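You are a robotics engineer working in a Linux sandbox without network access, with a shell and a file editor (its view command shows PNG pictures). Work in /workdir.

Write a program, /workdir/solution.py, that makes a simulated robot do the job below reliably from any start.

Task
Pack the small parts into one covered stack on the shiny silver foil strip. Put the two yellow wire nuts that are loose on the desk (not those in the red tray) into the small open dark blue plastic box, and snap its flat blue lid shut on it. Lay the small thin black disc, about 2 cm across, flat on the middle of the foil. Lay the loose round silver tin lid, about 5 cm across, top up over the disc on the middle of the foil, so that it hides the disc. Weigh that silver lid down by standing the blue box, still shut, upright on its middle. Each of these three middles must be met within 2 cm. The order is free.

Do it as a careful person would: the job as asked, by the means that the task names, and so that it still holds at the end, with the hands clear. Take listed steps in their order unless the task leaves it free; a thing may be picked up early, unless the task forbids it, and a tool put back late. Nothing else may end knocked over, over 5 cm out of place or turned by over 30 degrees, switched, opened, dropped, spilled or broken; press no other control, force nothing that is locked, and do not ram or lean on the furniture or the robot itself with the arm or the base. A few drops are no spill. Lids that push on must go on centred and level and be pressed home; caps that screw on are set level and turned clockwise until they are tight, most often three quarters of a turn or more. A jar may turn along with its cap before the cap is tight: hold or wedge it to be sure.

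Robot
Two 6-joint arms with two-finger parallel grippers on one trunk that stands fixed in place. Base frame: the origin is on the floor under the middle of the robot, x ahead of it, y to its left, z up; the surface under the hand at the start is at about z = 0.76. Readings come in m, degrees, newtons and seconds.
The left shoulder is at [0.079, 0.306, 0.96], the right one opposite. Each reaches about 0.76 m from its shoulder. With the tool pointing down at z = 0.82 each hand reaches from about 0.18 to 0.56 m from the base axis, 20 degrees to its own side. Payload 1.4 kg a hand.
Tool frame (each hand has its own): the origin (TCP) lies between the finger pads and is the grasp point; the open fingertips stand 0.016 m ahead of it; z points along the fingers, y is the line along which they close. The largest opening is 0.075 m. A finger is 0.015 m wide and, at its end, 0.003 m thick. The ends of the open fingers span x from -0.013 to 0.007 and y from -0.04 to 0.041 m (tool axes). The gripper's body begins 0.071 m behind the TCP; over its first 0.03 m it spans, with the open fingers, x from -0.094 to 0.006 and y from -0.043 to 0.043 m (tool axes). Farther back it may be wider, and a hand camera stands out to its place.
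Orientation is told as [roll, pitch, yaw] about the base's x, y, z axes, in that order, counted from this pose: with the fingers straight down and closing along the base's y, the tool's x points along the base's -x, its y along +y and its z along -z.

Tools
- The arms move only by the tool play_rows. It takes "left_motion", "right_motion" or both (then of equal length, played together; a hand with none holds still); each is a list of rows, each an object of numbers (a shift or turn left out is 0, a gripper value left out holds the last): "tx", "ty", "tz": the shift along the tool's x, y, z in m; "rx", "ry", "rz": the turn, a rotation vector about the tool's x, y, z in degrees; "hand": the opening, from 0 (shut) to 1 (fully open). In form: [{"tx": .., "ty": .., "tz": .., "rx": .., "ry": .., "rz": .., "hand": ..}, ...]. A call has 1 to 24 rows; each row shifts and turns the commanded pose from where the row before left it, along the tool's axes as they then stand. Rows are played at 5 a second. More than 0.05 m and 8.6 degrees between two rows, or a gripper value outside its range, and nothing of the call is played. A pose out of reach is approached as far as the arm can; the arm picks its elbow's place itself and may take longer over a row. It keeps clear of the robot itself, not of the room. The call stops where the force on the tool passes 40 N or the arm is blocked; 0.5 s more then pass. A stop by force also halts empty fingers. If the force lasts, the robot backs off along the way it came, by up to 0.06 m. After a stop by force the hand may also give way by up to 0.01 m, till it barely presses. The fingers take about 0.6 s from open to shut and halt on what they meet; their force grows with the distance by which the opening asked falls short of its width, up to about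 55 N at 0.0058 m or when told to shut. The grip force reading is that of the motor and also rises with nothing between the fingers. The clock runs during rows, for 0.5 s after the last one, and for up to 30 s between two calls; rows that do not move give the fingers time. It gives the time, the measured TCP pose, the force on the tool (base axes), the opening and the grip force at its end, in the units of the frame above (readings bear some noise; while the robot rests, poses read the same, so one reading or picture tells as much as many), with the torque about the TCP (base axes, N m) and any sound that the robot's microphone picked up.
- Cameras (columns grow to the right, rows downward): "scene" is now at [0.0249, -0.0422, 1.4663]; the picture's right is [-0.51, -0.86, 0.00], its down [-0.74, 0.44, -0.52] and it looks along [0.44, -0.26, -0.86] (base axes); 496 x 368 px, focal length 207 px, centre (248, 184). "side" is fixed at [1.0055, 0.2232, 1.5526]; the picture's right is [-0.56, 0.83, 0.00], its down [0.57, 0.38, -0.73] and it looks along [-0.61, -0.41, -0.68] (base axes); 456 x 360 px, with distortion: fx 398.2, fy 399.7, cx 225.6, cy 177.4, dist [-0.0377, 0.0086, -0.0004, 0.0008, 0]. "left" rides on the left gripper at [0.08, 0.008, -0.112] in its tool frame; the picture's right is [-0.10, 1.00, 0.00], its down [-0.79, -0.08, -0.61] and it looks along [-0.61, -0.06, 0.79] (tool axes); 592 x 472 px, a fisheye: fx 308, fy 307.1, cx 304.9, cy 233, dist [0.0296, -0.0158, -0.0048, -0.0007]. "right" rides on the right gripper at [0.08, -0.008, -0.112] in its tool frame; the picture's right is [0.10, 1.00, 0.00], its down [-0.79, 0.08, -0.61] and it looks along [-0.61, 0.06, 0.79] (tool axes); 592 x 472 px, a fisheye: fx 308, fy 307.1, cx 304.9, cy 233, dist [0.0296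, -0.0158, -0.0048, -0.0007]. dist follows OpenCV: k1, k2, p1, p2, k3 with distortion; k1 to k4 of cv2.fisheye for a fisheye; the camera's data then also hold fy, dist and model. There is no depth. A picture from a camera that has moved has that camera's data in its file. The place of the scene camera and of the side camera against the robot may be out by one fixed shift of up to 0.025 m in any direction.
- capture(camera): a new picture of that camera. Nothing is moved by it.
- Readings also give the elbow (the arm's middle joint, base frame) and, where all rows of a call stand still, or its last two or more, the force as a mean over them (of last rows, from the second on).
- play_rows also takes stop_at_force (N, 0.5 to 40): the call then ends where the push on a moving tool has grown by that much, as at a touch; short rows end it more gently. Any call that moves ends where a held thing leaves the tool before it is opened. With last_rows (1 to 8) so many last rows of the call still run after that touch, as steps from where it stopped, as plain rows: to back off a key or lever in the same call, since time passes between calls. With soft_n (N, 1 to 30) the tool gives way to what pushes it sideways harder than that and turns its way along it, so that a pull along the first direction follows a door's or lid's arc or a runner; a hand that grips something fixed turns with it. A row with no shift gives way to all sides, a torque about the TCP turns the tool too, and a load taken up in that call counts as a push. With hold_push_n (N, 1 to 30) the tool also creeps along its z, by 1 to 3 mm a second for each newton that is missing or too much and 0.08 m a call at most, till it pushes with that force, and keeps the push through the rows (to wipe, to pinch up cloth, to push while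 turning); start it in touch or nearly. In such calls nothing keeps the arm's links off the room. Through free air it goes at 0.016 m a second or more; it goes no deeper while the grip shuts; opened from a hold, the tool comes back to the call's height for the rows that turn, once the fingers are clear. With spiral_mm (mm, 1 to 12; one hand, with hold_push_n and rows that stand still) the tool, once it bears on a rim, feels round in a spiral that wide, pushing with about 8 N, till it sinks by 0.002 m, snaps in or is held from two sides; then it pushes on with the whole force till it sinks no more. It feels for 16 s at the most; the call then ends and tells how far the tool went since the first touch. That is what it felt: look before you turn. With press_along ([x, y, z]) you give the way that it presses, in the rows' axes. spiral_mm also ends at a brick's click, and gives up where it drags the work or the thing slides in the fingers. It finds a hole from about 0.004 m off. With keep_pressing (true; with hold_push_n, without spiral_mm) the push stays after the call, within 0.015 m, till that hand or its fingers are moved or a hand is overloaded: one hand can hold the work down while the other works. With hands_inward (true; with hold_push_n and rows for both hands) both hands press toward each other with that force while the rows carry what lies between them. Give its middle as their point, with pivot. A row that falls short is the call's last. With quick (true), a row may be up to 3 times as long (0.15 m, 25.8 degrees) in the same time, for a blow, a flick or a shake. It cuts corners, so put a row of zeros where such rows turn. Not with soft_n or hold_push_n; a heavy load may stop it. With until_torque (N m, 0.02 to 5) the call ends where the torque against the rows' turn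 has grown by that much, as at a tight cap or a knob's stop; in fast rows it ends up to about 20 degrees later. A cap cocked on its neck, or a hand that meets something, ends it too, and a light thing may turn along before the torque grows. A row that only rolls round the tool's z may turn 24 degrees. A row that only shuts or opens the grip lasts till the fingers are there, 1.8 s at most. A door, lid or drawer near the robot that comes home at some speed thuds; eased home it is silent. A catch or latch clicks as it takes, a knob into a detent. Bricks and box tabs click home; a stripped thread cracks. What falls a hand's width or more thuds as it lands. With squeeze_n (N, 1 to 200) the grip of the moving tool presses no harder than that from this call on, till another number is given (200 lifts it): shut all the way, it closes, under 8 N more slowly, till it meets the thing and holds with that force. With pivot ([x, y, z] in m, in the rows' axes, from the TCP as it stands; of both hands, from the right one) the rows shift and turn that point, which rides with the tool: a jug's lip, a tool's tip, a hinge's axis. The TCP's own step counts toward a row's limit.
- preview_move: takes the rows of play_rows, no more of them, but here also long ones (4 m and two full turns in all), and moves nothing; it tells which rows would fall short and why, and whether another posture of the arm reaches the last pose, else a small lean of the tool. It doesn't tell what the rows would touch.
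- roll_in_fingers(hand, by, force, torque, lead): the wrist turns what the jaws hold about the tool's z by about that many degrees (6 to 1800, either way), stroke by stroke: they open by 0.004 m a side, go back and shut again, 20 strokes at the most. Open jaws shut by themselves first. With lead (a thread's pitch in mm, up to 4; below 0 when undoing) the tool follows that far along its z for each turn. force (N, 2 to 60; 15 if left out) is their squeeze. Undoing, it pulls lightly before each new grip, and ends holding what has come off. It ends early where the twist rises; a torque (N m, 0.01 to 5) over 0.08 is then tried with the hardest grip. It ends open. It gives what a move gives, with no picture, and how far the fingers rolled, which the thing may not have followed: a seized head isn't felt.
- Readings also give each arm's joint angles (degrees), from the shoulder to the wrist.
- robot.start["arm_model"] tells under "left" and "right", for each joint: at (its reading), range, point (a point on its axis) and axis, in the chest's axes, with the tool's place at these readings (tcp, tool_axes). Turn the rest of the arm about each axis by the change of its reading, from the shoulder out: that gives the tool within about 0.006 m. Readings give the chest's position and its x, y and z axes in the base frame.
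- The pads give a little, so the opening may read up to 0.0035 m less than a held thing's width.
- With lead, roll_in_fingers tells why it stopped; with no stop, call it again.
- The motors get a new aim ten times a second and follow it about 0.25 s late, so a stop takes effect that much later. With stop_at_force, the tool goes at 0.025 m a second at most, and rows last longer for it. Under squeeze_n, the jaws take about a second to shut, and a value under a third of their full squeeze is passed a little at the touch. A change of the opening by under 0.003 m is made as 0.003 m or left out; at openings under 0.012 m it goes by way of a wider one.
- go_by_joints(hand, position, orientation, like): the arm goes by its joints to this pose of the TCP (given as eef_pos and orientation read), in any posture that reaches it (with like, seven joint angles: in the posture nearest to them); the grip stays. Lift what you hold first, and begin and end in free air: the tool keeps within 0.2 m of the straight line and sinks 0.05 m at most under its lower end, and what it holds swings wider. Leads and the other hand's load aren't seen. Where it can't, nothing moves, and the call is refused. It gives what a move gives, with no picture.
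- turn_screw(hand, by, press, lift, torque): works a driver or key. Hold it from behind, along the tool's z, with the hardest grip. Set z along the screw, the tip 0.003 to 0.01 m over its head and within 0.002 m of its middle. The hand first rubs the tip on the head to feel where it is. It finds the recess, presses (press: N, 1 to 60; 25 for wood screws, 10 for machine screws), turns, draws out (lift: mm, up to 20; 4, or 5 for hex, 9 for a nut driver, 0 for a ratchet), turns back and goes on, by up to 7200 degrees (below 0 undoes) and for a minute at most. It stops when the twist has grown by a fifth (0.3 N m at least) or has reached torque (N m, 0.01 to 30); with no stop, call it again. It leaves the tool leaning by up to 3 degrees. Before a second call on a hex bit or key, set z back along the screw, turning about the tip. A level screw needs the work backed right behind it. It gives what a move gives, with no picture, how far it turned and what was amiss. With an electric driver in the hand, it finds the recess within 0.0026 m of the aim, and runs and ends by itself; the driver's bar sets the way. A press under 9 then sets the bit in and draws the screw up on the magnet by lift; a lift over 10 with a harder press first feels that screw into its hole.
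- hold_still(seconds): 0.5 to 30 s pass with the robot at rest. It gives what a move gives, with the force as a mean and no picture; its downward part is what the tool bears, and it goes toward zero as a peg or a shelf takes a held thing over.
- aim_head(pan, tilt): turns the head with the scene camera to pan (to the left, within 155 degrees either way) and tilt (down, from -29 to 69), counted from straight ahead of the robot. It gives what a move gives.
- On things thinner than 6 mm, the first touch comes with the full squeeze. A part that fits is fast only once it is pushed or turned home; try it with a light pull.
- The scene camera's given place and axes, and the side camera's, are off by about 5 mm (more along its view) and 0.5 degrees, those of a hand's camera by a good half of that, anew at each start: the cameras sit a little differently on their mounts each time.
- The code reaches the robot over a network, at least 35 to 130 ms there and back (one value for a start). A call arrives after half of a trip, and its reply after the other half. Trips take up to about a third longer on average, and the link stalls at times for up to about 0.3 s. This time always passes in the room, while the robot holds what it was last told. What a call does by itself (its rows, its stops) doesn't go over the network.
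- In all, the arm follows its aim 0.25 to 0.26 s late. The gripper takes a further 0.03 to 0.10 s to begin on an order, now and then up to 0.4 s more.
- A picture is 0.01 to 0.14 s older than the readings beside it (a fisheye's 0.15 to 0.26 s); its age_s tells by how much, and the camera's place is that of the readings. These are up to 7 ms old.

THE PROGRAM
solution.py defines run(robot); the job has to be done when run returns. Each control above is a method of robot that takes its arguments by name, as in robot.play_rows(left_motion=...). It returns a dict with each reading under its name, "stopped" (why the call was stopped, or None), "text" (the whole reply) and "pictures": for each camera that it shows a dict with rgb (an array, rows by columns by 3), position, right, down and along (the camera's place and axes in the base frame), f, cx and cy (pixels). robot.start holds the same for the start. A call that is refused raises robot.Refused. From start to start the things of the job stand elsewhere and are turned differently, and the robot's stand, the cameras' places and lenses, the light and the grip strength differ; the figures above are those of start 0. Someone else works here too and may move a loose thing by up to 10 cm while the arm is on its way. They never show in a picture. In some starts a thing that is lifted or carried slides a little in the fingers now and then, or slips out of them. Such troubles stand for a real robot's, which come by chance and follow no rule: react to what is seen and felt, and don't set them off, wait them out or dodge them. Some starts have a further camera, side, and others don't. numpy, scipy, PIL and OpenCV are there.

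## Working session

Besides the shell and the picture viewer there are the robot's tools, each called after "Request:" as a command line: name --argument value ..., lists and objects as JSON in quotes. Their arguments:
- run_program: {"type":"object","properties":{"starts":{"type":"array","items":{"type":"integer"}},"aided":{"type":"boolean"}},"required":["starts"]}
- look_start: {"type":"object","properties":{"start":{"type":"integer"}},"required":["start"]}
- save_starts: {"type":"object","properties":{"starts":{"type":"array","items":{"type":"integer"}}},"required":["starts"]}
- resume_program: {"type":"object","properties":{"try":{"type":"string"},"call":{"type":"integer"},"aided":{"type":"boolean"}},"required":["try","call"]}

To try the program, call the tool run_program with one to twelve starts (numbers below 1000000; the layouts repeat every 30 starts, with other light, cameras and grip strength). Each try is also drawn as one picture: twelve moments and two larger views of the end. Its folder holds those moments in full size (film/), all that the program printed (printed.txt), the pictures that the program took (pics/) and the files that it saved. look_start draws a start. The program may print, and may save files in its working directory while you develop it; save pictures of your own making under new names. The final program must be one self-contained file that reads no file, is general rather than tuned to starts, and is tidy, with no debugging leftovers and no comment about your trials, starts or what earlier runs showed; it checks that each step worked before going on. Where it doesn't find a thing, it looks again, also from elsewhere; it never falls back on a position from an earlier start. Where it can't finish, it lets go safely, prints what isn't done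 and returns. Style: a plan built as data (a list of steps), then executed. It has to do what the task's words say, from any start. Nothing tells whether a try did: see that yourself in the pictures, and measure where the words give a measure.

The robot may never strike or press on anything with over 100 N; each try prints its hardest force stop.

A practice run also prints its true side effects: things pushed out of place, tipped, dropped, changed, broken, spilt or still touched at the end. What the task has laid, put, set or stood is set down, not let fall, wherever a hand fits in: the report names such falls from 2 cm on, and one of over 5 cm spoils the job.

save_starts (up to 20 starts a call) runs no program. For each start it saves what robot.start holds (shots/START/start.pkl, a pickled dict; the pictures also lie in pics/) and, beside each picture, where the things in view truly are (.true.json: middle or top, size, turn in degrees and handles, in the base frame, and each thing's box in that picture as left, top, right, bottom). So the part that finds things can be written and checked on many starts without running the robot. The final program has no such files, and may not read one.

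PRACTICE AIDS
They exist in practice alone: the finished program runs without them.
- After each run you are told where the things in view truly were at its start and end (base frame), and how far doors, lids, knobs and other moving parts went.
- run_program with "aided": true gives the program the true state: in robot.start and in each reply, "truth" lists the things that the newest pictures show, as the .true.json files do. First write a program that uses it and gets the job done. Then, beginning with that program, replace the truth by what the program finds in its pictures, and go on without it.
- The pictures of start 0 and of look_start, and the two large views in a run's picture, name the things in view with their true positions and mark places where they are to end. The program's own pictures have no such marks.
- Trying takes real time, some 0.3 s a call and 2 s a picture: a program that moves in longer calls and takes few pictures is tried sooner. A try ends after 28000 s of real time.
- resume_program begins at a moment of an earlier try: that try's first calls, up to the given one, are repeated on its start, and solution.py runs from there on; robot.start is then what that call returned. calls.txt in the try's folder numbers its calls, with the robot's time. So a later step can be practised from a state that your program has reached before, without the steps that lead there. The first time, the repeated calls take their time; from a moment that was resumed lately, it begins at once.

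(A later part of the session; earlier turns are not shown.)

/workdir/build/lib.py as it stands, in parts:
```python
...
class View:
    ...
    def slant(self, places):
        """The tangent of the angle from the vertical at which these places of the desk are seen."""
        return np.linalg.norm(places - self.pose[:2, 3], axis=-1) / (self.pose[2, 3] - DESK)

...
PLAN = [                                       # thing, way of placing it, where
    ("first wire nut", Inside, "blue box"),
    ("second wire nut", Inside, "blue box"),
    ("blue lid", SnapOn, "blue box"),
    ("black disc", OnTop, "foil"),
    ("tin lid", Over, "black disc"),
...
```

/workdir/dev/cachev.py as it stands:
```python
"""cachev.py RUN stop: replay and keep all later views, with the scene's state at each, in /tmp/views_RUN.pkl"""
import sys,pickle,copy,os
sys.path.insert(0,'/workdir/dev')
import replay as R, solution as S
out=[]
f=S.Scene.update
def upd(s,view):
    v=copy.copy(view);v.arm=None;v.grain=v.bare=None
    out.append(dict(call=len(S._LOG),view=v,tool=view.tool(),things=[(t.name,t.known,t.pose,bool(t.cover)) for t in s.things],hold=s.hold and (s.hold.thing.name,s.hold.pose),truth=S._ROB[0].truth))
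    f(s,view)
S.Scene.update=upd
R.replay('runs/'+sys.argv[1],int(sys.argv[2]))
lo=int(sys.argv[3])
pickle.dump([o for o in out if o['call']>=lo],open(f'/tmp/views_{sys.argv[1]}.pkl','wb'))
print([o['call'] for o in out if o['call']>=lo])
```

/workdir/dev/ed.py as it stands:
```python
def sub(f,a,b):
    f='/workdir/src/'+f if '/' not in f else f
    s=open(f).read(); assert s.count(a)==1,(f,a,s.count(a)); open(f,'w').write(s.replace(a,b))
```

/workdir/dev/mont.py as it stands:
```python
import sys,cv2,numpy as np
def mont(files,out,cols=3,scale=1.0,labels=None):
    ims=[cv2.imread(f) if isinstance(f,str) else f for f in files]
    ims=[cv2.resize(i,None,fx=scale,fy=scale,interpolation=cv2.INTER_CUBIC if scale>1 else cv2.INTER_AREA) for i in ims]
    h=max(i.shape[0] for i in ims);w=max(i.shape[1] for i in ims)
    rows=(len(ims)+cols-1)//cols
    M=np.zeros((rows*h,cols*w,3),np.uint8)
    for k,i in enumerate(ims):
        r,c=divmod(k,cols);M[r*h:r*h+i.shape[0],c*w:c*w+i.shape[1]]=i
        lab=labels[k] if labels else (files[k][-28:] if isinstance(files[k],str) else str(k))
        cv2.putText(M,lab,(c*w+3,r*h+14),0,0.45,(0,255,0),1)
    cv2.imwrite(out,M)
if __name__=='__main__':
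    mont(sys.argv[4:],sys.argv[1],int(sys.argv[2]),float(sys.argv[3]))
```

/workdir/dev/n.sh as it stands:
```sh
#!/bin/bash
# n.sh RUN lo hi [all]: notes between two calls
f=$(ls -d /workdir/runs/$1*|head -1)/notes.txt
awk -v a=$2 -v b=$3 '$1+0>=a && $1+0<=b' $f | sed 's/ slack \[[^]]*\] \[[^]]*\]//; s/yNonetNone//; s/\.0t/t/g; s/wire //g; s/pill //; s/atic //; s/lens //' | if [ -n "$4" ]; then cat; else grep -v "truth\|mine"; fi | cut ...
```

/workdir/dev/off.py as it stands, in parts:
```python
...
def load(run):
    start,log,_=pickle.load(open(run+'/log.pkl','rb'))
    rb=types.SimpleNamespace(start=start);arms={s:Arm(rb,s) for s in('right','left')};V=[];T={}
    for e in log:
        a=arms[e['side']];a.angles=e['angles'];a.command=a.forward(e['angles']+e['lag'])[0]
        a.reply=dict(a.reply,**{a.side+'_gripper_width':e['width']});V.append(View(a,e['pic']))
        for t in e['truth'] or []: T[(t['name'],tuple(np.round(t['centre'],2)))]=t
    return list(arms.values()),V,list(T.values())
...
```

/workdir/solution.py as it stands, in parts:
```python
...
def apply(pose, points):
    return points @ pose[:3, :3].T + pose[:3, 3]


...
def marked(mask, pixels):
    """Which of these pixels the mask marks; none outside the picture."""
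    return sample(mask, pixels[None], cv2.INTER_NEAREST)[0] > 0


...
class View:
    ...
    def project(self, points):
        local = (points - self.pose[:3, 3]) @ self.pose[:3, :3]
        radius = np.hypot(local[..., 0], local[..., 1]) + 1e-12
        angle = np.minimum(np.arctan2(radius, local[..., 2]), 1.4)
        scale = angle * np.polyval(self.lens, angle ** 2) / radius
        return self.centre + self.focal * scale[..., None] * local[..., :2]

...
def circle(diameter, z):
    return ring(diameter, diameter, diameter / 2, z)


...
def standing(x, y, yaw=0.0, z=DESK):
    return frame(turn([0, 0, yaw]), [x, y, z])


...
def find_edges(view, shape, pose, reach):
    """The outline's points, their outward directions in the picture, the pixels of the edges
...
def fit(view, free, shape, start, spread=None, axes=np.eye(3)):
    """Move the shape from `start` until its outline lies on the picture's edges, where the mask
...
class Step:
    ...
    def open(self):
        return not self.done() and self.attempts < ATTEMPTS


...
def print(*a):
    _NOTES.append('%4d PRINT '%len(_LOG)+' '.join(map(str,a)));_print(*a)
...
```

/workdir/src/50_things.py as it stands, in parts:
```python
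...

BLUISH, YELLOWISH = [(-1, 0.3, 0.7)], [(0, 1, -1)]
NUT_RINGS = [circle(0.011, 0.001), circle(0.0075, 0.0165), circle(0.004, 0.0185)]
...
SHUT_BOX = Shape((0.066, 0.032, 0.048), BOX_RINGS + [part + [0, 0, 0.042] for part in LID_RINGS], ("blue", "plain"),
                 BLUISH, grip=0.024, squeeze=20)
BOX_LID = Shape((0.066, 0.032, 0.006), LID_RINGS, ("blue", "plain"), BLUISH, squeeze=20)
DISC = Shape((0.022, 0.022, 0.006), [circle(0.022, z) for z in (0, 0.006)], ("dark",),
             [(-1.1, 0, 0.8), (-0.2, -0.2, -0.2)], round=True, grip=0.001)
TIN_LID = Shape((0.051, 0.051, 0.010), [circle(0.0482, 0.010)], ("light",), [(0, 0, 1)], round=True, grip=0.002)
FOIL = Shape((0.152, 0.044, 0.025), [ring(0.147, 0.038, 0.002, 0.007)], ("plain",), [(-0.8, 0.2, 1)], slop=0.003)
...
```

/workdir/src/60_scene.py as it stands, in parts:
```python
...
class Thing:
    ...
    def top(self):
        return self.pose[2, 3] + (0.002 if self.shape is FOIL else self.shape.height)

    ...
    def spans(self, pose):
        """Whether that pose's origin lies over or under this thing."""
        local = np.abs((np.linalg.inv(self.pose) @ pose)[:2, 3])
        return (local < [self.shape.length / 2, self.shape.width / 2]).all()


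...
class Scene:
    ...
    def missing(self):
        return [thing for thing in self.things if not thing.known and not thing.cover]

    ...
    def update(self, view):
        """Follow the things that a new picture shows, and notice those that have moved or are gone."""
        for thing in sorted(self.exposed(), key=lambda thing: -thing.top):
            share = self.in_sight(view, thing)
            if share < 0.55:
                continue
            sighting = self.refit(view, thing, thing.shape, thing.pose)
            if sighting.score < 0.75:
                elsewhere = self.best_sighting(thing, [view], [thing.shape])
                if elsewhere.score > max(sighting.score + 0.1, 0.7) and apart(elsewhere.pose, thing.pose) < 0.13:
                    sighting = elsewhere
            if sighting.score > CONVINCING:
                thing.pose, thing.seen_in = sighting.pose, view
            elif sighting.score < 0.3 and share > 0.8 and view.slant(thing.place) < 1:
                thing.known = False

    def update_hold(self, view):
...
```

Request:
run_program --starts '[0,3,5,1]' --aided true

```text
start 0: the program ran to its end; ended at 946 s after 561 calls; force stops 0; side effects: none; picture: runs/019_start0/film.png
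truly, at the start (base frame, m): yellow wire nut middle [0.392, 0.072, 0.769], turned -41.0 degrees; blue pill box middle [0.376, -0.158, 0.781], turned -135.0 degrees; yellow wire nut middle [0.291, -0.127, 0.769], turned -74.0 degrees; lens cap middle [0.326, -0.078, 0.763], turned -115.0 degrees; antistatic bag middle [0.208, -0.123, 0.767], its own corners [[0.245, -0.056, 0.761], [0.144, -0.163, 0.76], [0.171, -0.188, 0.771], [0.271, -0.083, 0.774]], 100% lying open; wide screw tin lid middle [0.29, -0.021, 0.765], turned -135.0 degrees; blue pill box lid middle [0.24, -0.212, 0.763], turned -135.0 degrees; extension cord middle [0.314, -0.408, 0.766]; screw bag middle [0.413, -0.287, 0.765], its own corners [[0.37, -0.264, 0.765], [0.389, -0.33, 0.764], [0.453, -0.31, 0.765], [0.434, -0.246, 0.766]], 100% lying open; mounting screw middle [0.41, -0.3, 0.762], turned -27.0 degrees; mounting screw middle [0.413, -0.29, 0.763], turned -32.0 degrees; mounting screw middle [0.417, -0.28, 0.763], turned -39.0 degrees; long screwdriver middle [0.427, -0.385, 0.771], turned 22.0 degrees; clamp strap middle [0.467, -0.313, 0.785], slid to 0.0001 (shut 0.002, open 0.0); white dimmer knob middle [0.508, -0.259, 0.814], turned to -0.0 degrees (shut 0.0, open 300.0); wire stripper middle [0.421, -0.422, 0.765], turned 23.0 degrees
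truly, at the end (base frame, m): yellow wire nut middle [0.198, -0.133, 0.779], turned -95.0 degrees; blue pill box middle [0.208, -0.124, 0.791], turned -165.0 degrees; yellow wire nut middle [0.208, -0.119, 0.779], turned -88.0 degrees; lens cap middle [0.209, -0.123, 0.764], turned -137.0 degrees; antistatic bag middle [0.21, -0.124, 0.762], its own corners [[0.245, -0.056, 0.767], [0.144, -0.162, 0.764], [0.172, -0.189, 0.766], [0.273, -0.084, 0.766]], 100% lying open; wide screw tin lid middle [0.208, -0.123, 0.765], turned -165.0 degrees; wide screw tin middle [0.456, 0.238, 0.779], turned 149.0 degrees; extension cord middle [0.314, -0.408, 0.766]; long screwdriver middle [0.427, -0.385, 0.771], turned 22.0 degrees; extension cord middle [0.189, -0.476, 0.764]; wire stripper middle [0.421, -0.422, 0.765], turned 23.0 degrees; wire stripper handle middle [0.408, -0.449, 0.765], turned to 0.0 degrees (shut 0.0, open 18.0); spinner wheel middle [0.408, -0.501, 0.767], turned to -0.0 degrees (shut 0.0, open 360.0); fidget spinner middle [0.408, -0.501, 0.767], turned -31.0 degrees; mounting screw middle [0.41, -0.3, 0.762], turned -27.0 degrees; screw bag middle [0.413, -0.287, 0.765], its own corners [[0.37, -0.264, 0.765], [0.389, -0.33, 0.764], [0.453, -0.31, 0.765], [0.434, -0.246, 0.766]], 100% lying open
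truly, parts that move: clamp strap slides from 2 (shut) to 0 (open) mm: 0.1 at the start, 0.1 to 0.1 on the way, 0.1 at the end; white dimmer knob turns from 0 (shut) to 300 (open) degrees: -0 at the start, -0 to -0 on the way, -0 at the end; wire stripper handle turns from 0 (shut) to 18 (open) degrees: 0 at the start, 0 to 0 on the way, 0 at the end; spinner wheel turns from 0 (shut) to 360 (open) degrees: -0 at the start, -0 to -0 on the way, -0 at the end; second plate screw turns from 1080 (shut) to 0 (open) degrees: 1080 at the start, 1080 to 1080 on the way, 1080 at the end; first plate screw turns from 1080 (shut) to 0 (open) degrees: 1080 at the start, 1080 to 1080 on the way, 1080 at the end; near clamp screw turns from 720 (shut) to 0 (open) degrees: 0 at the start, 0 to 0 on the way, 0 at the end; far clamp screw turns from 720 (shut) to 0 (open) degrees: 0 at the start, 0 to 0 on the way, 0 at the end
Setback: the blue box is not where it was
Setback: the tin lid was not found
Setback: the black disc was not found
CRASH    view = self.picture(arm)
  File "solution.py", line 1208, in picture
    self.views[arm] = View(arm, self.robot.capture(camera=arm.side)["pictures"][arm.side])
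                                ~~~~~~~~~~~~~~~~~~^^^^^^^^^^^^^^^^^
  File "solution.py", line 1738, in g
    if len(_LOG)>_CAP: raise KeyboardInterrupt('cap')
                       ^^^^^^^^^^^^^^^^^^^^^^^^^^^^^^
KeyboardInterrupt: cap

start 3: the program ran to its end; ended at 324 s after 223 calls; force stops 0; side effects: none; picture: runs/019_start3/film.png
truly, at the start (base frame, m): yellow wire nut middle [0.31, 0.19, 0.769], turned 159.0 degrees; blue pill box middle [0.357, -0.072, 0.781], turned -90.0 degrees; yellow wire nut middle [0.354, 0.078, 0.769], turned -69.0 degrees; lens cap middle [0.297, 0.119, 0.763], turned 17.0 degrees; antistatic bag middle [0.234, -0.14, 0.767], its own corners [[0.213, -0.066, 0.761], [0.217, -0.214, 0.76], [0.254, -0.212, 0.771], [0.25, -0.067, 0.774]], 100% lying open; wide screw tin lid middle [0.22, -0.01, 0.765], turned -90.0 degrees; blue pill box lid middle [0.32, -0.18, 0.763], turned -90.0 degrees; screw bag middle [0.495, -0.111, 0.765], its own corners [[0.448, -0.125, 0.765], [0.509, -0.158, 0.764], [0.54, -0.099, 0.765], [0.481, -0.067, 0.766]], 100% lying open; white dimmer knob middle [0.542, -0.024, 0.814], turned to -0.0 degrees (shut 0.0, open 300.0); white dimmer middle [0.542, -0.024, 0.793], turned -82.0 degrees; extension cord middle [0.51, -0.266, 0.766]; white metal box middle [0.543, -0.032, 0.78], turned -82.0 degrees; long screwdriver middle [0.574, -0.17, 0.771], turned 67.0 degrees; loyalty card middle [0.474, 0.064, 0.76], turned -101.0 degrees; black patch cable middle [0.433, 0.291, 0.763]; wire stripper middle [0.596, -0.201, 0.765], turned 68.0 degrees
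truly, at the end (base frame, m): yellow wire nut middle [0.244, -0.129, 0.783], turned 55.0 degrees; blue pill box middle [0.235, -0.139, 0.791], turned -135.0 degrees; yellow wire nut middle [0.228, -0.154, 0.783], turned -86.0 degrees; lens cap middle [0.236, -0.137, 0.764], turned -57.0 degrees; antistatic bag middle [0.235, -0.139, 0.762], its own corners [[0.211, -0.067, 0.765], [0.217, -0.213, 0.765], [0.256, -0.212, 0.767], [0.25, -0.066, 0.765]], 100% lying open; wide screw tin lid middle [0.234, -0.138, 0.765], turned -90.0 degrees; narrow screw tin lid middle [0.25, 0.45, 0.793], turned -90.0 degrees; narrow screw tin middle [0.25, 0.45, 0.777], turned -90.0 degrees; wide screw tin middle [0.332, 0.43, 0.779], turned 104.0 degrees; black patch cable middle [0.433, 0.291, 0.763]; extension cord middle [0.47, -0.403, 0.764]; patch cable plug middle [0.441, 0.525, 0.763], turned 165.0 degrees; blue pill box lid middle [0.235, -0.139, 0.815], turned -135.0 degrees; desk display middle [0.516, 0.245, 0.81], turned -34.0 degrees; extension cord middle [0.51, -0.266, 0.766]; extension cord socket middle [0.542, -0.494, 0.772], turned 20.0 degrees
truly, parts that move: white dimmer knob turns from 0 (shut) to 300 (open) degrees: -0 at the start, -0 to -0 on the way, -0 at the end; clamp strap slides from 2 (shut) to 0 (open) mm: 0.1 at the start, 0.1 to 0.1 on the way, 0.1 at the end; second plate screw turns from 1080 (shut) to 0 (open) degrees: 1080 at the start, 1080 to 1080 on the way, 1080 at the end; near clamp screw turns from 720 (shut) to 0 (open) degrees: 0 at the start, 0 to 0 on the way, 0 at the end; first plate screw turns from 1080 (shut) to 0 (open) degrees: 1080 at the start, 1080 to 1080 on the way, 1080 at the end

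start 5: the program ran to its end; ended at 314 s after 221 calls; force stops 0; side effects: none; picture: runs/019_start5/film.png
truly, at the start (base frame, m): yellow wire nut middle [0.523, 0.009, 0.769], turned -131.0 degrees; blue pill box middle [0.343, -0.1, 0.781], turned -135.0 degrees; yellow wire nut middle [0.33, -0.05, 0.769], turned -65.0 degrees; lens cap middle [0.393, -0.048, 0.763], turned 52.0 degrees; antistatic bag middle [0.208, -0.123, 0.767], its own corners [[0.245, -0.056, 0.761], [0.144, -0.163, 0.76], [0.171, -0.188, 0.771], [0.271, -0.083, 0.774]], 100% lying open; wide screw tin lid middle [0.29, -0.021, 0.765], turned -135.0 degrees; screw bag middle [0.413, -0.287, 0.765], its own corners [[0.37, -0.264, 0.765], [0.389, -0.33, 0.764], [0.453, -0.31, 0.765], [0.434, -0.246, 0.766]], 100% lying open; mounting screw middle [0.417, -0.28, 0.763], turned -39.0 degrees; clamp strap middle [0.467, -0.313, 0.785], slid to 0.0001 (shut 0.002, open 0.0); white dimmer knob middle [0.508, -0.259, 0.814], turned to -0.0 degrees (shut 0.0, open 300.0); long screwdriver middle [0.427, -0.385, 0.771], turned 22.0 degrees; extension cord middle [0.314, -0.408, 0.766]; blue pill box lid middle [0.24, -0.212, 0.763], turned -135.0 degrees; white dimmer middle [0.508, -0.259, 0.793], turned -127.0 degrees; wire stripper middle [0.421, -0.422, 0.765], turned 23.0 degrees; white metal box middle [0.503, -0.265, 0.78], turned -127.0 degrees
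truly, at the end (base frame, m): yellow wire nut middle [0.193, -0.131, 0.783], turned -134.0 degrees; blue pill box middle [0.209, -0.121, 0.791], turned -151.0 degrees; yellow wire nut middle [0.221, -0.114, 0.779], turned 31.0 degrees; lens cap middle [0.209, -0.121, 0.764], turned 37.0 degrees; antistatic bag middle [0.21, -0.124, 0.762], its own corners [[0.245, -0.056, 0.765], [0.144, -0.162, 0.765], [0.172, -0.189, 0.767], [0.273, -0.083, 0.765]], 100% lying open; wide screw tin lid middle [0.209, -0.122, 0.765], turned -165.0 degrees; extension cord middle [0.314, -0.408, 0.766]; long screwdriver middle [0.427, -0.385, 0.771], turned 22.0 degrees; extension cord middle [0.189, -0.476, 0.764]; wire stripper middle [0.421, -0.422, 0.765], turned 23.0 degrees; wire stripper handle middle [0.408, -0.449, 0.765], turned to 0.0 degrees (shut 0.0, open 18.0); spinner wheel middle [0.408, -0.501, 0.767], turned to -0.0 degrees (shut 0.0, open 360.0); fidget spinner middle [0.408, -0.501, 0.767], turned -31.0 degrees; screw bag middle [0.413, -0.287, 0.765], its own corners [[0.37, -0.264, 0.765], [0.389, -0.33, 0.764], [0.453, -0.31, 0.765], [0.434, -0.246, 0.766]], 100% lying open; blue wire spool middle [0.407, -0.551, 0.78], turned -135.0 degrees; cord label card middle [0.361, -0.564, 0.76], its own corners [[0.361, -0.515, 0.76], [0.311, -0.558, 0.76], [0.36, -0.614, 0.76], [0.41, -0.57, 0.76]], 100% lying open
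truly, parts that move: clamp strap slides from 2 (shut) to 0 (open) mm: 0.1 at the start, 0.1 to 0.1 on the way, 0.1 at the end; white dimmer knob turns from 0 (shut) to 300 (open) degrees: -0 at the start, -0 to -0 on the way, -0 at the end; wire stripper handle turns from 0 (shut) to 18 (open) degrees: 0 at the start, 0 to 0 on the way, 0 at the end; spinner wheel turns from 0 (shut) to 360 (open) degrees: -0 at the start, -0 to -0 on the way, -0 at the end; second plate screw turns from 1080 (shut) to 0 (open) degrees: 1080 at the start, 1080 to 1080 on the way, 1080 at the end; first plate screw turns from 1080 (shut) to 0 (open) degrees: 1080 at the start, 1080 to 1080 on the way, 1080 at the end; near clamp screw turns from 720 (shut) to 0 (open) degrees: 0 at the start, 0 to 0 on the way, 0 at the end; far clamp screw turns from 720 (shut) to 0 (open) degrees: 0 at the start, 0 to 0 on the way, 0 at the end

start 1: the program ran to its end; ended at 307 s after 232 calls; force stops 0; side effects: none; picture: runs/019_start1/film.png
truly, at the start (base frame, m): yellow wire nut middle [0.301, 0.32, 0.769], turned -107.0 degrees; blue pill box middle [0.305, 0.06, 0.781], turned -90.0 degrees; yellow wire nut middle [0.345, 0.009, 0.769], turned 29.0 degrees; lens cap middle [0.192, 0.218, 0.763], turned 81.0 degrees; antistatic bag middle [0.234, -0.04, 0.767], its own corners [[0.213, 0.034, 0.761], [0.217, -0.114, 0.76], [0.254, -0.112, 0.771], [0.25, 0.033, 0.774]], 100% lying open; wide screw tin lid middle [0.22, 0.09, 0.765], turned -90.0 degrees; blue pill box lid middle [0.32, -0.08, 0.763], turned -90.0 degrees; black patch cable middle [0.433, 0.391, 0.763]; desk display middle [0.516, 0.345, 0.81], turned -34.0 degrees; narrow screw tin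 lid middle [0.25, 0.55, 0.793], turned -90.0 degrees; plastic vial middle [0.513, 0.258, 0.764], turned -86.0 degrees; narrow screw tin middle [0.25, 0.55, 0.777], turned -90.0 degrees; screw bag middle [0.495, -0.011, 0.765], its own corners [[0.448, -0.025, 0.765], [0.509, -0.058, 0.764], [0.54, 0.001, 0.765], [0.481, 0.033, 0.766]], 100% lying open; loyalty card middle [0.474, 0.164, 0.76], turned -101.0 degrees; patch cable plug middle [0.561, 0.271, 0.763], turned 86.0 degrees; white dimmer knob middle [0.542, 0.076, 0.814], turned to -0.0 degrees (shut 0.0, open 300.0)
truly, at the end (base frame, m): yellow wire nut middle [0.242, -0.024, 0.783], turned 134.0 degrees; blue pill box middle [0.234, -0.039, 0.791], turned -119.0 degrees; yellow wire nut middle [0.232, -0.049, 0.783], turned -41.0 degrees; lens cap middle [0.233, -0.039, 0.764], turned 21.0 degrees; antistatic bag middle [0.235, -0.04, 0.762], its own corners [[0.213, 0.034, 0.765], [0.214, -0.114, 0.764], [0.253, -0.113, 0.767], [0.252, 0.033, 0.765]], 100% lying open; wide screw tin lid middle [0.233, -0.04, 0.765], turned -44.0 degrees; narrow screw tin lid middle [0.25, 0.55, 0.793], turned -90.0 degrees; narrow screw tin middle [0.25, 0.55, 0.777], turned -90.0 degrees; black patch cable middle [0.433, 0.391, 0.763]; wide screw tin middle [0.162, 0.568, 0.779], turned -92.0 degrees; extension cord middle [0.47, -0.303, 0.764]; desk display middle [0.516, 0.345, 0.81], turned -34.0 degrees; string light bundle middle [0.496, -0.562, 0.782], turned -78.0 degrees; extension cord socket middle [0.542, -0.394, 0.772], turned 20.0 degrees; patch cable plug middle [0.442, 0.625, 0.763], turned 165.0 degrees; plastic vial middle [0.513, 0.258, 0.764], turned -86.0 degrees
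truly, parts that move: white dimmer knob turns from 0 (shut) to 300 (open) degrees: -0 at the start, -0 to -0 on the way, -0 at the end; clamp strap slides from 2 (shut) to 0 (open) mm: 0.1 at the start, 0.1 to 0.1 on the way, 0.1 at the end; near clamp screw turns from 720 (shut) to 0 (open) degrees: 0 at the start, 0 to 0 on the way, 0 at the end; first plate screw turns from 1080 (shut) to 0 (open) degrees: 1080 at the start, 1080 to 1080 on the way, 1080 at the end; second plate screw turns from 1080 (shut) to 0 (open) degrees: 1080 at the start, 1080 to 1080 on the way, 1080 at the end; far clamp screw turns from 720 (shut) to 0 (open) degrees: 0 at the start, 0 to 0 on the way, 0 at the end
```

```bash
cd /workdir; ./dev/n.sh 019_start0 168 235 | cut -c1-170; for s in 3 5 1; do ./dev/n.sh 019_start$s 180 260 | grep "look\|real" | cut -c1-150; done
```

```text
 168 grip 0.03 -> 0.0304
 172 look right [237 -113 820][15 -0] disc:0.96 foil:0.96
 173 grip 0.071 -> 0.0702
 175 PLAN tin lid Over ('right', '[291 -21 762][45 0]', 0.051, 0.0)
 178 look right [291 -21 820][45 0] box:0.92 lid:0.91
 181 lowered err [-1.2 -0.7 -0.3] [-0.04 -0.40] F [-2.0, -1.3, 1.3]
 182 grip 0 -> 0.0491
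 183 release [208 -121 763][15 -0] 0.2
 187 look right [238 -113 798][15 -0] disc:0.96 foil:0.96
 188 release [208 -121 763][15 -0] 0.2
 190 lowered err [-0.2 -0.1 1.1] [0.19 -0.14] F [-0.8, 0.9, 2.6]
 191 grip 0.059 -> 0.0593
 195 look right [238 -114 820][15 -0] lid:0.63
 196 grip 0.052 -> 0.0533
 198 PLAN blue box OnTop ('right', '[375 -158 784][45 0]', 0.032, 0.1)
 201 look right [375 -158 820][45 0] box:0.91 lid:0.82
 203 lowered err [-0.8 0.7 0.4] [0.04 0.15] F [0.3, -0.8, 1.4]
 204 grip 0 -> 0.0307
 205 release [208 -123 795][15 0] 0.2
 209 look right [262 -108 820][15 0] lid:0.61
 210 release [208 -121 795][15 0] 0.2
 213 lowered err [-0.4 -1.1 -0.0] [-0.12 -0.38] F [0.4, -0.6, 1.9]
 214 grip 0.04 -> 0.0398
 218 look right [237 -114 832][15 0] box:0.49?
 221 look right [216 -93 832][75 0] box:0.54?
 225 look right [230 -143 832][-45 0] box:0.5?
 225 PRINT Setback: the blue box is not where it was
 226 grip 0.075 -> 0.0749
 229 look right [247 -110 870][24 0] lid:0.06? disc:0.08? foil:0.74
 232 look right [224 -102 870][79 0] foil:0.75
 235 look right [237 -132 870][-31 0] foil:0.75
 235 search blue box 3 False False
 183 look right [221 -13 821][45 -12] box:0.91 lid:0.96 disc:0.95 foil:0.96
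 191 look right [276 -99 800][45 -12] disc:0.95 foil:0.95
 200 look right [236 -139 821][45 -12] lid:0.64 foil:0.97
 206 look right [358 -74 820][90 0] box:0.93 lid:0.73 foil:0.9
 214 look right [276 -100 818][45 -0] lid:0.61
 222 look right [237 -139 832][45 -0] box:0.61
 223 real 378 cpu 37
 181 look right [290 -18 820][45 0] box:0.88 lid:0.92
 189 look right [241 -112 798][15 -0] disc:0.95 foil:0.9
 197 look right [241 -111 820][15 -0] box:0.8 lid:0.62 foil:0.9
 203 look right [344 -95 820][47 0] box:0.92 lid:0.86
 211 look right [259 -92 820][30 -0] lid:0.62
 220 look right [211 -117 832][30 -0] box:0.61
 221 real 360 cpu 36
 190 look right [219 87 820][15 0] lid:0.89 disc:0.93 foil:0.91
 199 look right [249 -16 798][60 -0] disc:0.92 foil:0.97
 207 look right [234 -43 820][60 -0] lid:0.61 foil:0.97
 213 look right [304 59 820][91 0] box:0.92 lid:0.77
 223 look right [262 4 820][60 -0] lid:0.62
 231 look right [234 -42 832][60 -0] box:0.57
 232 real 365 cpu 36
```

View /workdir/runs/019_start3/film.png

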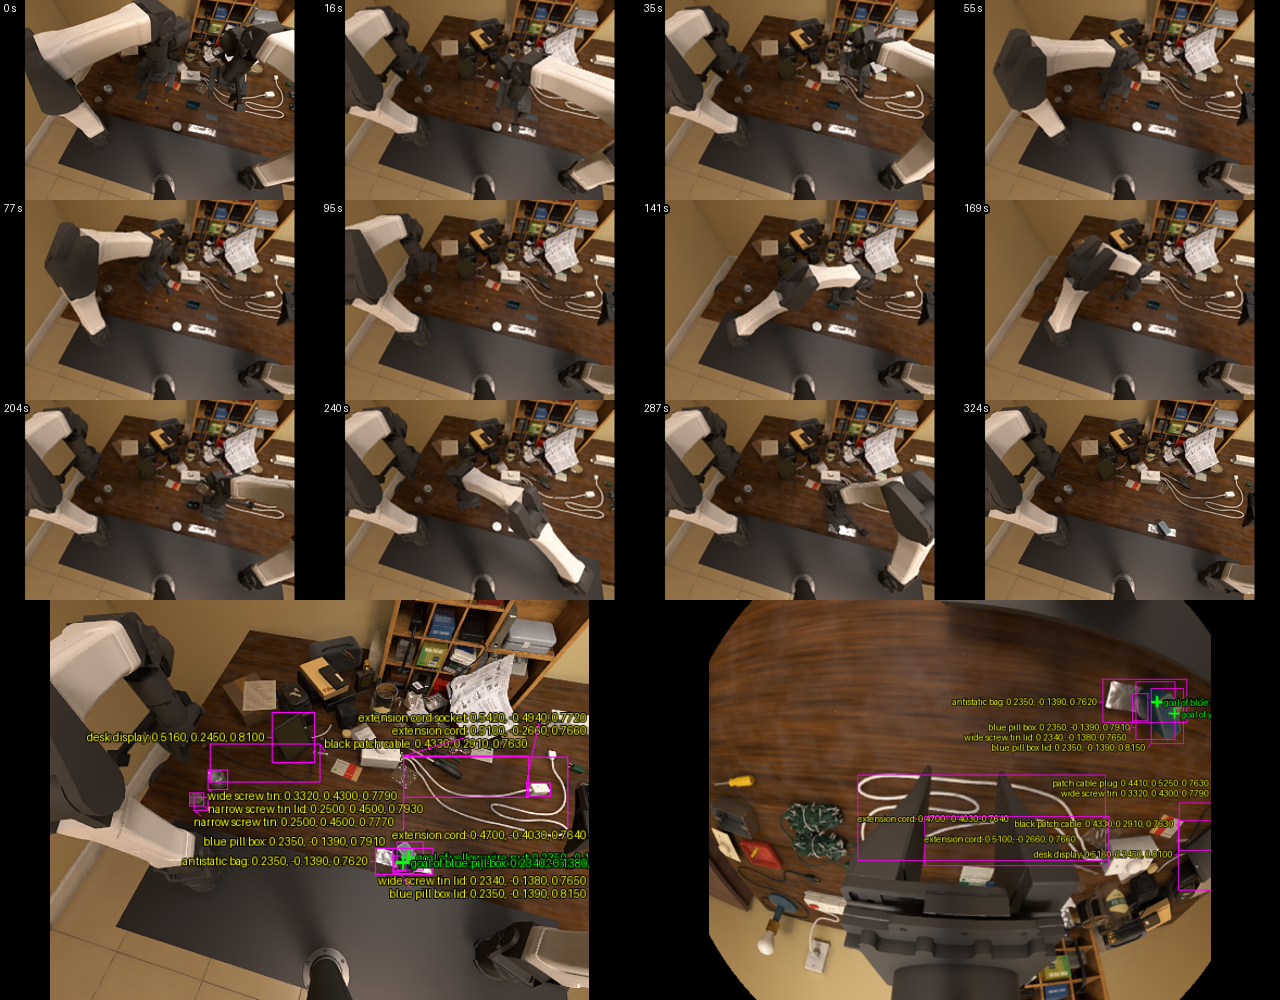

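```bash
cd /workdir && rm -f /tmp/views_018*; (python3 dev/cachev.py 019_start3 223 195 & python3 dev/cachev.py 019_start0 245 192; wait; python3 dev/cachev.py 019_start1 232 203 & python3 dev/cachev.py 019_start5 221 193; wait) 2>&1 | grep -v "end of"; cat > dev/e7.py <<'E'
import sys,pickle,numpy as np,cv2,glob
sys.path.insert(0,'/workdir');sys.path.insert(0,'/workdir/dev')
import solution as S
from mont import mont
ims=[];labs=[]
for f in sorted(glob.glob('/tmp/views_019*')):
    for o in pickle.load(open(f,'rb')):
        v=o['view'];T={t['name']:t for t in o['truth']}
        b,t=T.get('blue pill box'),T.get('wide screw tin lid')
        if b and 0.79<b['centre'][2]<0.793: sh,pose=S.SHUT_BOX,S.standing(*b['centre'][:2],b['yaw']*S.DEG,0.771)
        elif t: sh,pose=S.TIN_LID,S.standing(*t['centre'][:2],0,0.761)
        else: continue
        s=S.fit(v,1-v.hidden,sh,pose)
        pts,outw,edges,clear=S.find_edges(v,sh,s.pose,3)
        px=v.project(S.apply(s.pose,pts));c=px.mean(0)
        inside=np.concatenate([c+p*(px-c) for p in(.25,.5,.75)])
        print(f[-5],o['call'],round(s.score,2),'clear',clear.mean().round(2),[S.marked(v.masks[n],inside).mean().round(2) for n in sh.colours],'miss',np.linalg.norm(px-edges,axis=1).mean().round(2), ((s.pose-pose)[:2,3]*1e3).round(1))
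        x,y=c.astype(int);im=np.pad(v.rgb[...,::-1],((100,100),(100,100),(0,0)))[y+25:y+175,x+25:x+175]
        if im.shape[:2]!=(150,150): continue
        im=cv2.resize((255*(im/255.)**.8).astype('uint8'),None,fx=2,fy=2,interpolation=cv2.INTER_CUBIC)
        for p,cl in zip(((edges-[x,y]+75.5)*2).astype(int),clear): cv2.circle(im,tuple(map(int,p)),1,(0,0,255) if cl<0.7 else (0,255,0),-1)
        ims.append(im);labs.append(f'{f[-5]} {o["call"]} {s.score:.2f}')
mont(ims,'view/m.png',5,1,labs)
E
python3 dev/e7.py
```

```text
[200, 206, 214, 222]
[195, 201, 209, 218, 221, 225, 229, 232, 235, 238, 241, 244]
[207, 213, 223, 231]
[197, 203, 211, 220]
0 195 0.67 clear 0.8 [np.float64(1.0)] miss 1.09 [0.8 1.7]
0 201 0.84 clear 0.97 [np.float64(0.95)] miss 0.75 [0.1 1.1]
0 209 0.65 clear 0.81 [np.float64(1.0)] miss 1.1 [0.9 2.2]
0 218 0.52 clear 0.63 [np.float64(1.0), np.float64(1.0)] miss 1.18 [-0.2  1. ]
0 221 0.57 clear 0.73 [np.float64(1.0), np.float64(1.0)] miss 1.18 [-0.7  0.9]
0 225 0.49 clear 0.78 [np.float64(1.0), np.float64(1.0)] miss 1.34 [-0.1  1.1]
0 229 0.49 clear 0.58 [np.float64(1.0), np.float64(1.0)] miss 1.39 [-0.6  1.4]
0 232 0.56 clear 0.72 [np.float64(1.0), np.float64(1.0)] miss 1.26 [-0.8  1. ]
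0 235 0.49 clear 0.73 [np.float64(1.0), np.float64(1.0)] miss 1.12 [-0.4  1.6]
0 238 0.0 clear 0.23 [np.float64(0.46), np.float64(0.46)] miss 2.06 [-0.6 -0.2]
0 241 0.62 clear 0.58 [np.float64(0.94), np.float64(1.0)] miss 1.19 [-0.6  1.5]
0 244 0.49 clear 0.59 [np.float64(1.0), np.float64(1.0)] miss 1.3 [-0.3  1.6]
1 207 0.63 clear 0.85 [np.float64(1.0)] miss 1.15 [ 1.1 -3.2]
1 213 0.81 clear 0.95 [np.float64(1.0)] miss 0.75 [ 1.2 -4.1]
1 223 0.65 clear 0.81 [np.float64(1.0)] miss 1.13 [ 1.1 -2.9]
1 231 0.59 clear 0.71 [np.float64(1.0), np.float64(1.0)] miss 1.1 [ 0.1 -3.9]
3 200 0.66 clear 0.84 [np.float64(1.0)] miss 1.09 [ 1.6 -0.8]
3 206 0.77 clear 0.89 [np.float64(1.0)] miss 0.81 [ 1.8 -0.9]
3 214 0.67 clear 0.84 [np.float64(1.0)] miss 1.08 [ 1.4 -1.1]
3 222 0.62 clear 0.76 [np.float64(0.99), np.float64(1.0)] miss 1.0 [ 0.8 -1. ]
5 197 0.66 clear 0.84 [np.float64(1.0)] miss 1.06 [2.8 2.9]
5 203 0.89 clear 0.69 [np.float64(0.92)] miss 1.12 [2.4 1.9]
5 211 0.67 clear 0.83 [np.float64(1.0)] miss 1.07 [2.6 2.9]
5 220 0.62 clear 0.65 [np.float64(1.0), np.float64(1.0)] miss 0.93 [1.2 2.4]
```

View /workdir/view/m.png

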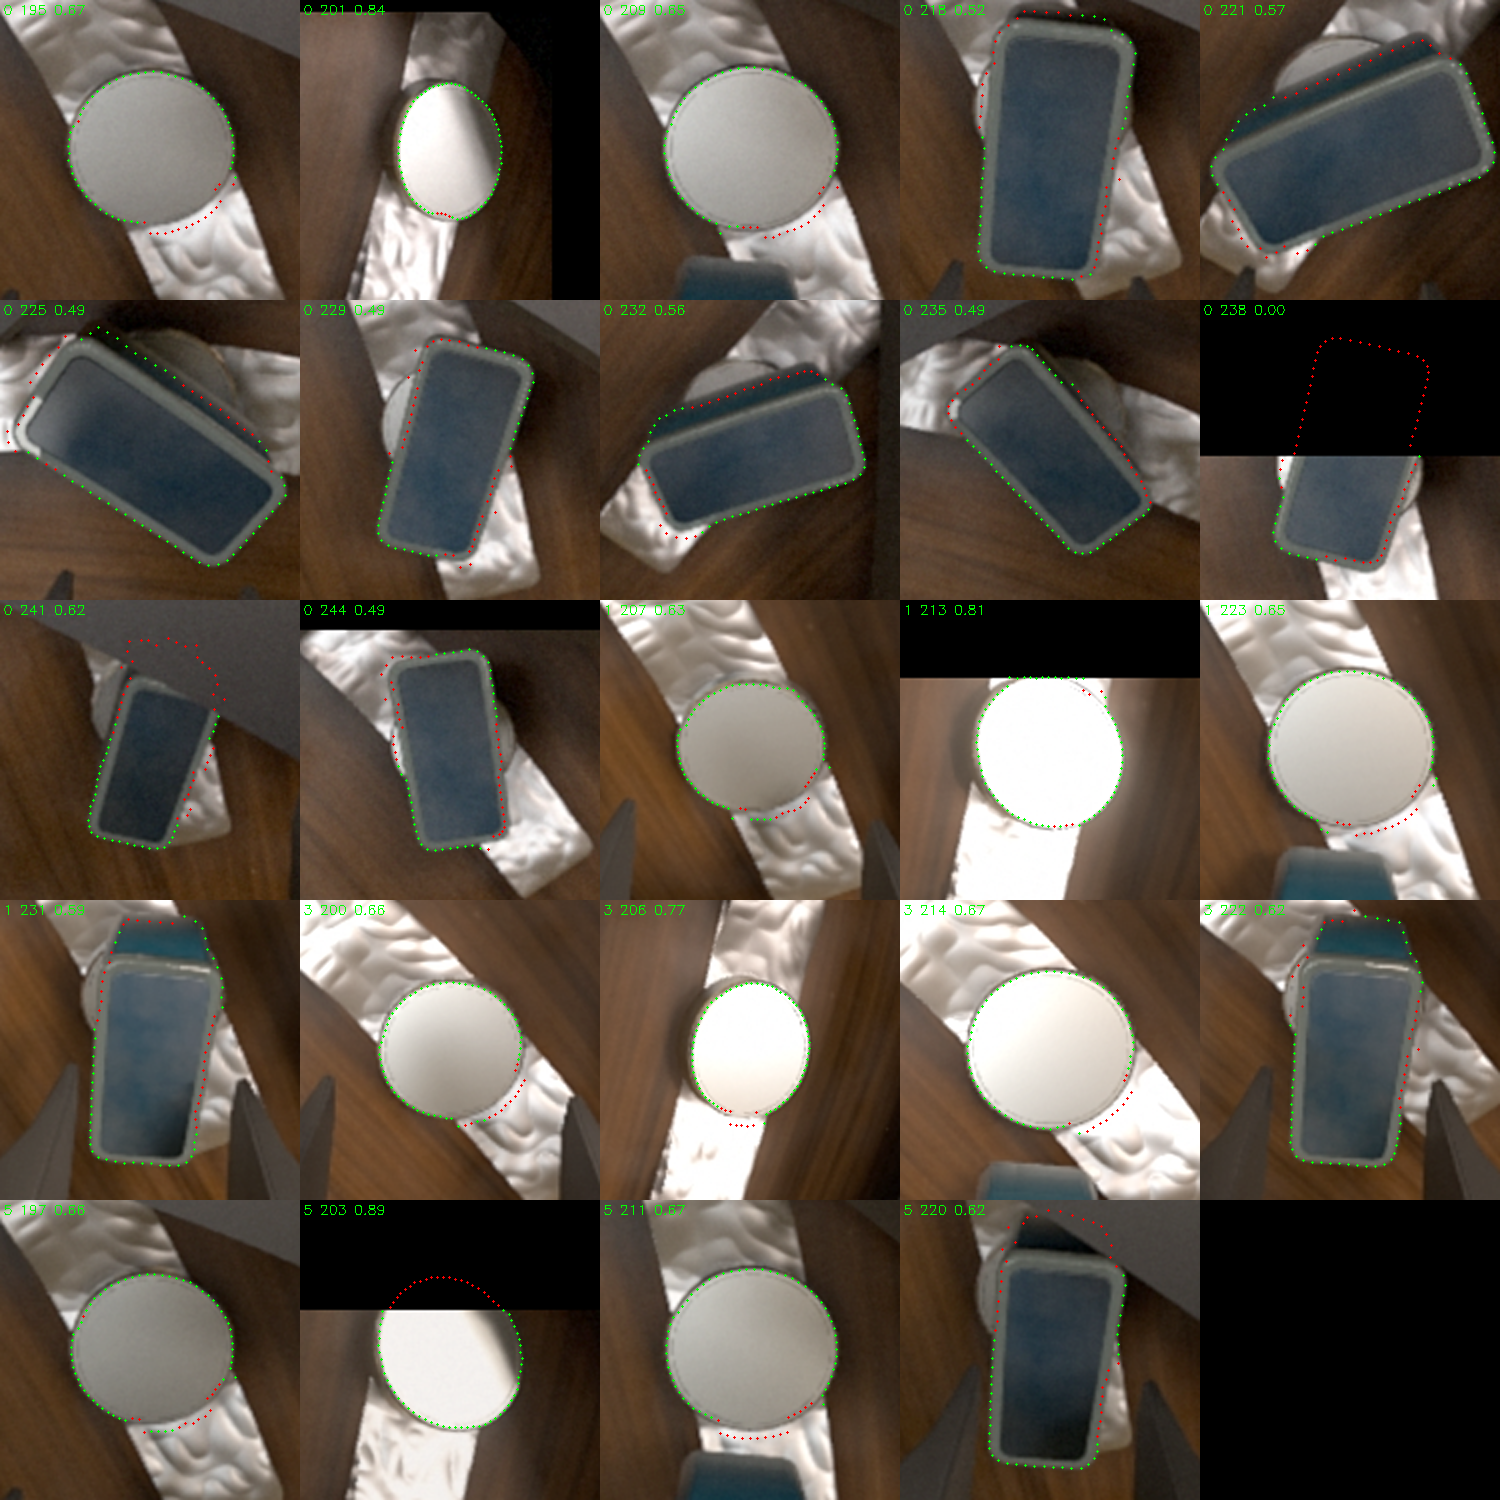

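```bash
cd /workdir && cat > /tmp/p3.py <<'E'
import sys;sys.path.insert(0,'/workdir/dev')
from ed import sub
sub('50_things.py','BLUISH, YELLOWISH = [(-1, 0.3, 0.7)], [(0, 1, -1)]','BLUISH, YELLOWISH, DARKER = [(-1, 0.3, 0.7)], [(0, 1, -1)], [(-0.2, -0.2, -0.2)]')
sub('50_things.py','BLUISH, grip=0.024, squeeze=20)','BLUISH + DARKER, grip=0.024, squeeze=20)')
sub('50_things.py','[(-1.1, 0, 0.8), (-0.2, -0.2, -0.2)], round','[(-1.1, 0, 0.8)] + DARKER, round')
sub('50_things.py','''("light",), [(0, 0, 1)], round=True, grip=0.002)''','''("light",), [(0, 0, 1)] + DARKER,
                round=True, grip=0.002)''')
sub('60_scene.py','(0.002 if self.shape is FOIL else','(0.001 if self.shape is FOIL else')
sub('60_scene.py','''            elif sighting.score < 0.3 and share > 0.8 and view.slant(thing.place) < 1:
                thing.known = False
''','''            elif sighting.score < 0.3 and share > 0.8 and view.slant(thing.place) < 1:
                thing.known = any(lost.pose is not None and lost.spans(thing.pose) for lost in self.missing())
''')
sub('60_scene.py','''"""Follow the things that a new picture shows, and notice those that have moved or are gone."""''',
'''"""Follow the things that a new picture shows, and notice those that have moved or are gone,
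        unless a thing that is missing itself may still be hiding them."""''')
E
python3 /tmp/p3.py && ./mk.sh dev/tail.py && python3 dev/e7.py | awk '{printf "%s %s %s; ", $1,$2,$3}'; ls runs/019_start3; cat runs/019_start3/calls.txt | tail -3; ls runs/019_start3/film | head -20
```

```text
1797 solution.py
0 195 0.85; 0 201 0.89; 0 209 0.82; 0 218 0.77; 0 221 0.8; 0 225 0.72; 0 229 0.89; 0 232 0.86; 0 235 0.61; 0 238 0.0; 0 241 0.74; 0 244 0.82; 1 207 0.73; 1 213 0.81; 1 223 0.84; 1 231 0.79; 3 200 0.84; 3 206 0.86; 3 214 0.85; 3 222 0.83; 5 197 0.81; 5 203 0.89; 5 211 0.84; 5 220 0.68; calls.txt
film
film.png
log.z
notes.txt
pics
printed.txt
solution.py
221 319.2 s hold_still
222 319.3 s capture
223 323.5 s play_rows
00_0s.png
01_16s.png
02_35s.png
03_55s.png
04_77s.png
05_95s.png
06_141s.png
07_169s.png
08_204s.png
09_240s.png
10_287s.png
11_324s.png
```

```bash
cd /workdir && df -h . | tail -1; du -sh runs/019_start3 runs; cat > dev/sum.sh <<'E'
#!/bin/bash
# sum.sh NNN : one line of key figures a start
for d in /workdir/runs/$1_*; do f=$d/notes.txt
echo "== $(basename $d) $(tail -1 $f) | seats $(grep -c seated $f) $(grep 'push [1-9][0-9]* .*snap' $f | awk '{print "snap@"$3}') | blobs $(grep blobs $f | cut -d'[' -f2 | tr -d '\n') | plans $(grep PLAN $f | sed "s/.*PLAN //; s/first wire nut/n/; s/second wire nut/n/; s/blue lid/lid/; s/black disc/disc/; s/tin lid/tin/; s/blue box/box/; s/ Inside\| SnapOn\| OnTop\| Over//; s/ ('\(.\)[a-z]*'.*\]\[\([-0-9]*\) \([-0-9]*\)\]', [0-9.]*, \([0-9.]*\))/:\1\3(\4)/" | tr '\n' ' ')"
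grep "PRINT\|REFUSED\|Traceback\|!! play_rows [^N]" $f | cut -c1-150
done
E
chmod +x dev/sum.sh; dev/sum.sh 019
```

```text
/dev/vda        252G  3.4G   78G   5% /
44M	runs/019_start3
1.7G	runs
== 019_start0  561 real 919 cpu 126 | seats 1 snap@16 | blobs 179]357] | plans n:r12(0.8) n:r0(0.0) lid:r0(0.1) disc:r0(0.1) tin:r0(0.0) box:r0(0.1) 
 225 PRINT Setback: the blue box is not where it was
 310 PRINT Setback: the tin lid was not found
 480 PRINT Setback: the black disc was not found
 561 Traceback (most recent call last):
 561 PRINT CRASH    view = self.picture(arm)
== 019_start1  232 real 365 cpu 36 | seats 1 snap@16 | blobs 88]123  92] | plans n:l0(0.0) n:l0(0.0) lid:l0(0.2) disc:l-12(1.0) tin:r0(1.3) box:r0(0.2) 
== 019_start3  223 real 378 cpu 37 | seats 1 snap@16 | blobs 86] 4 95 81] | plans n:l0(0.0) n:l0(0.0) lid:r0(0.4) disc:r0(0.3) tin:r-12(1.9) box:r0(0.3) 
== 019_start5  221 real 360 cpu 36 | seats 1 snap@16 | blobs 98]  1 112   2 186] | plans n:r24(1.6) n:r0(0.4) lid:r0(0.1) disc:r0(0.0) tin:r0(0.0) box:r0(0.1) 
```

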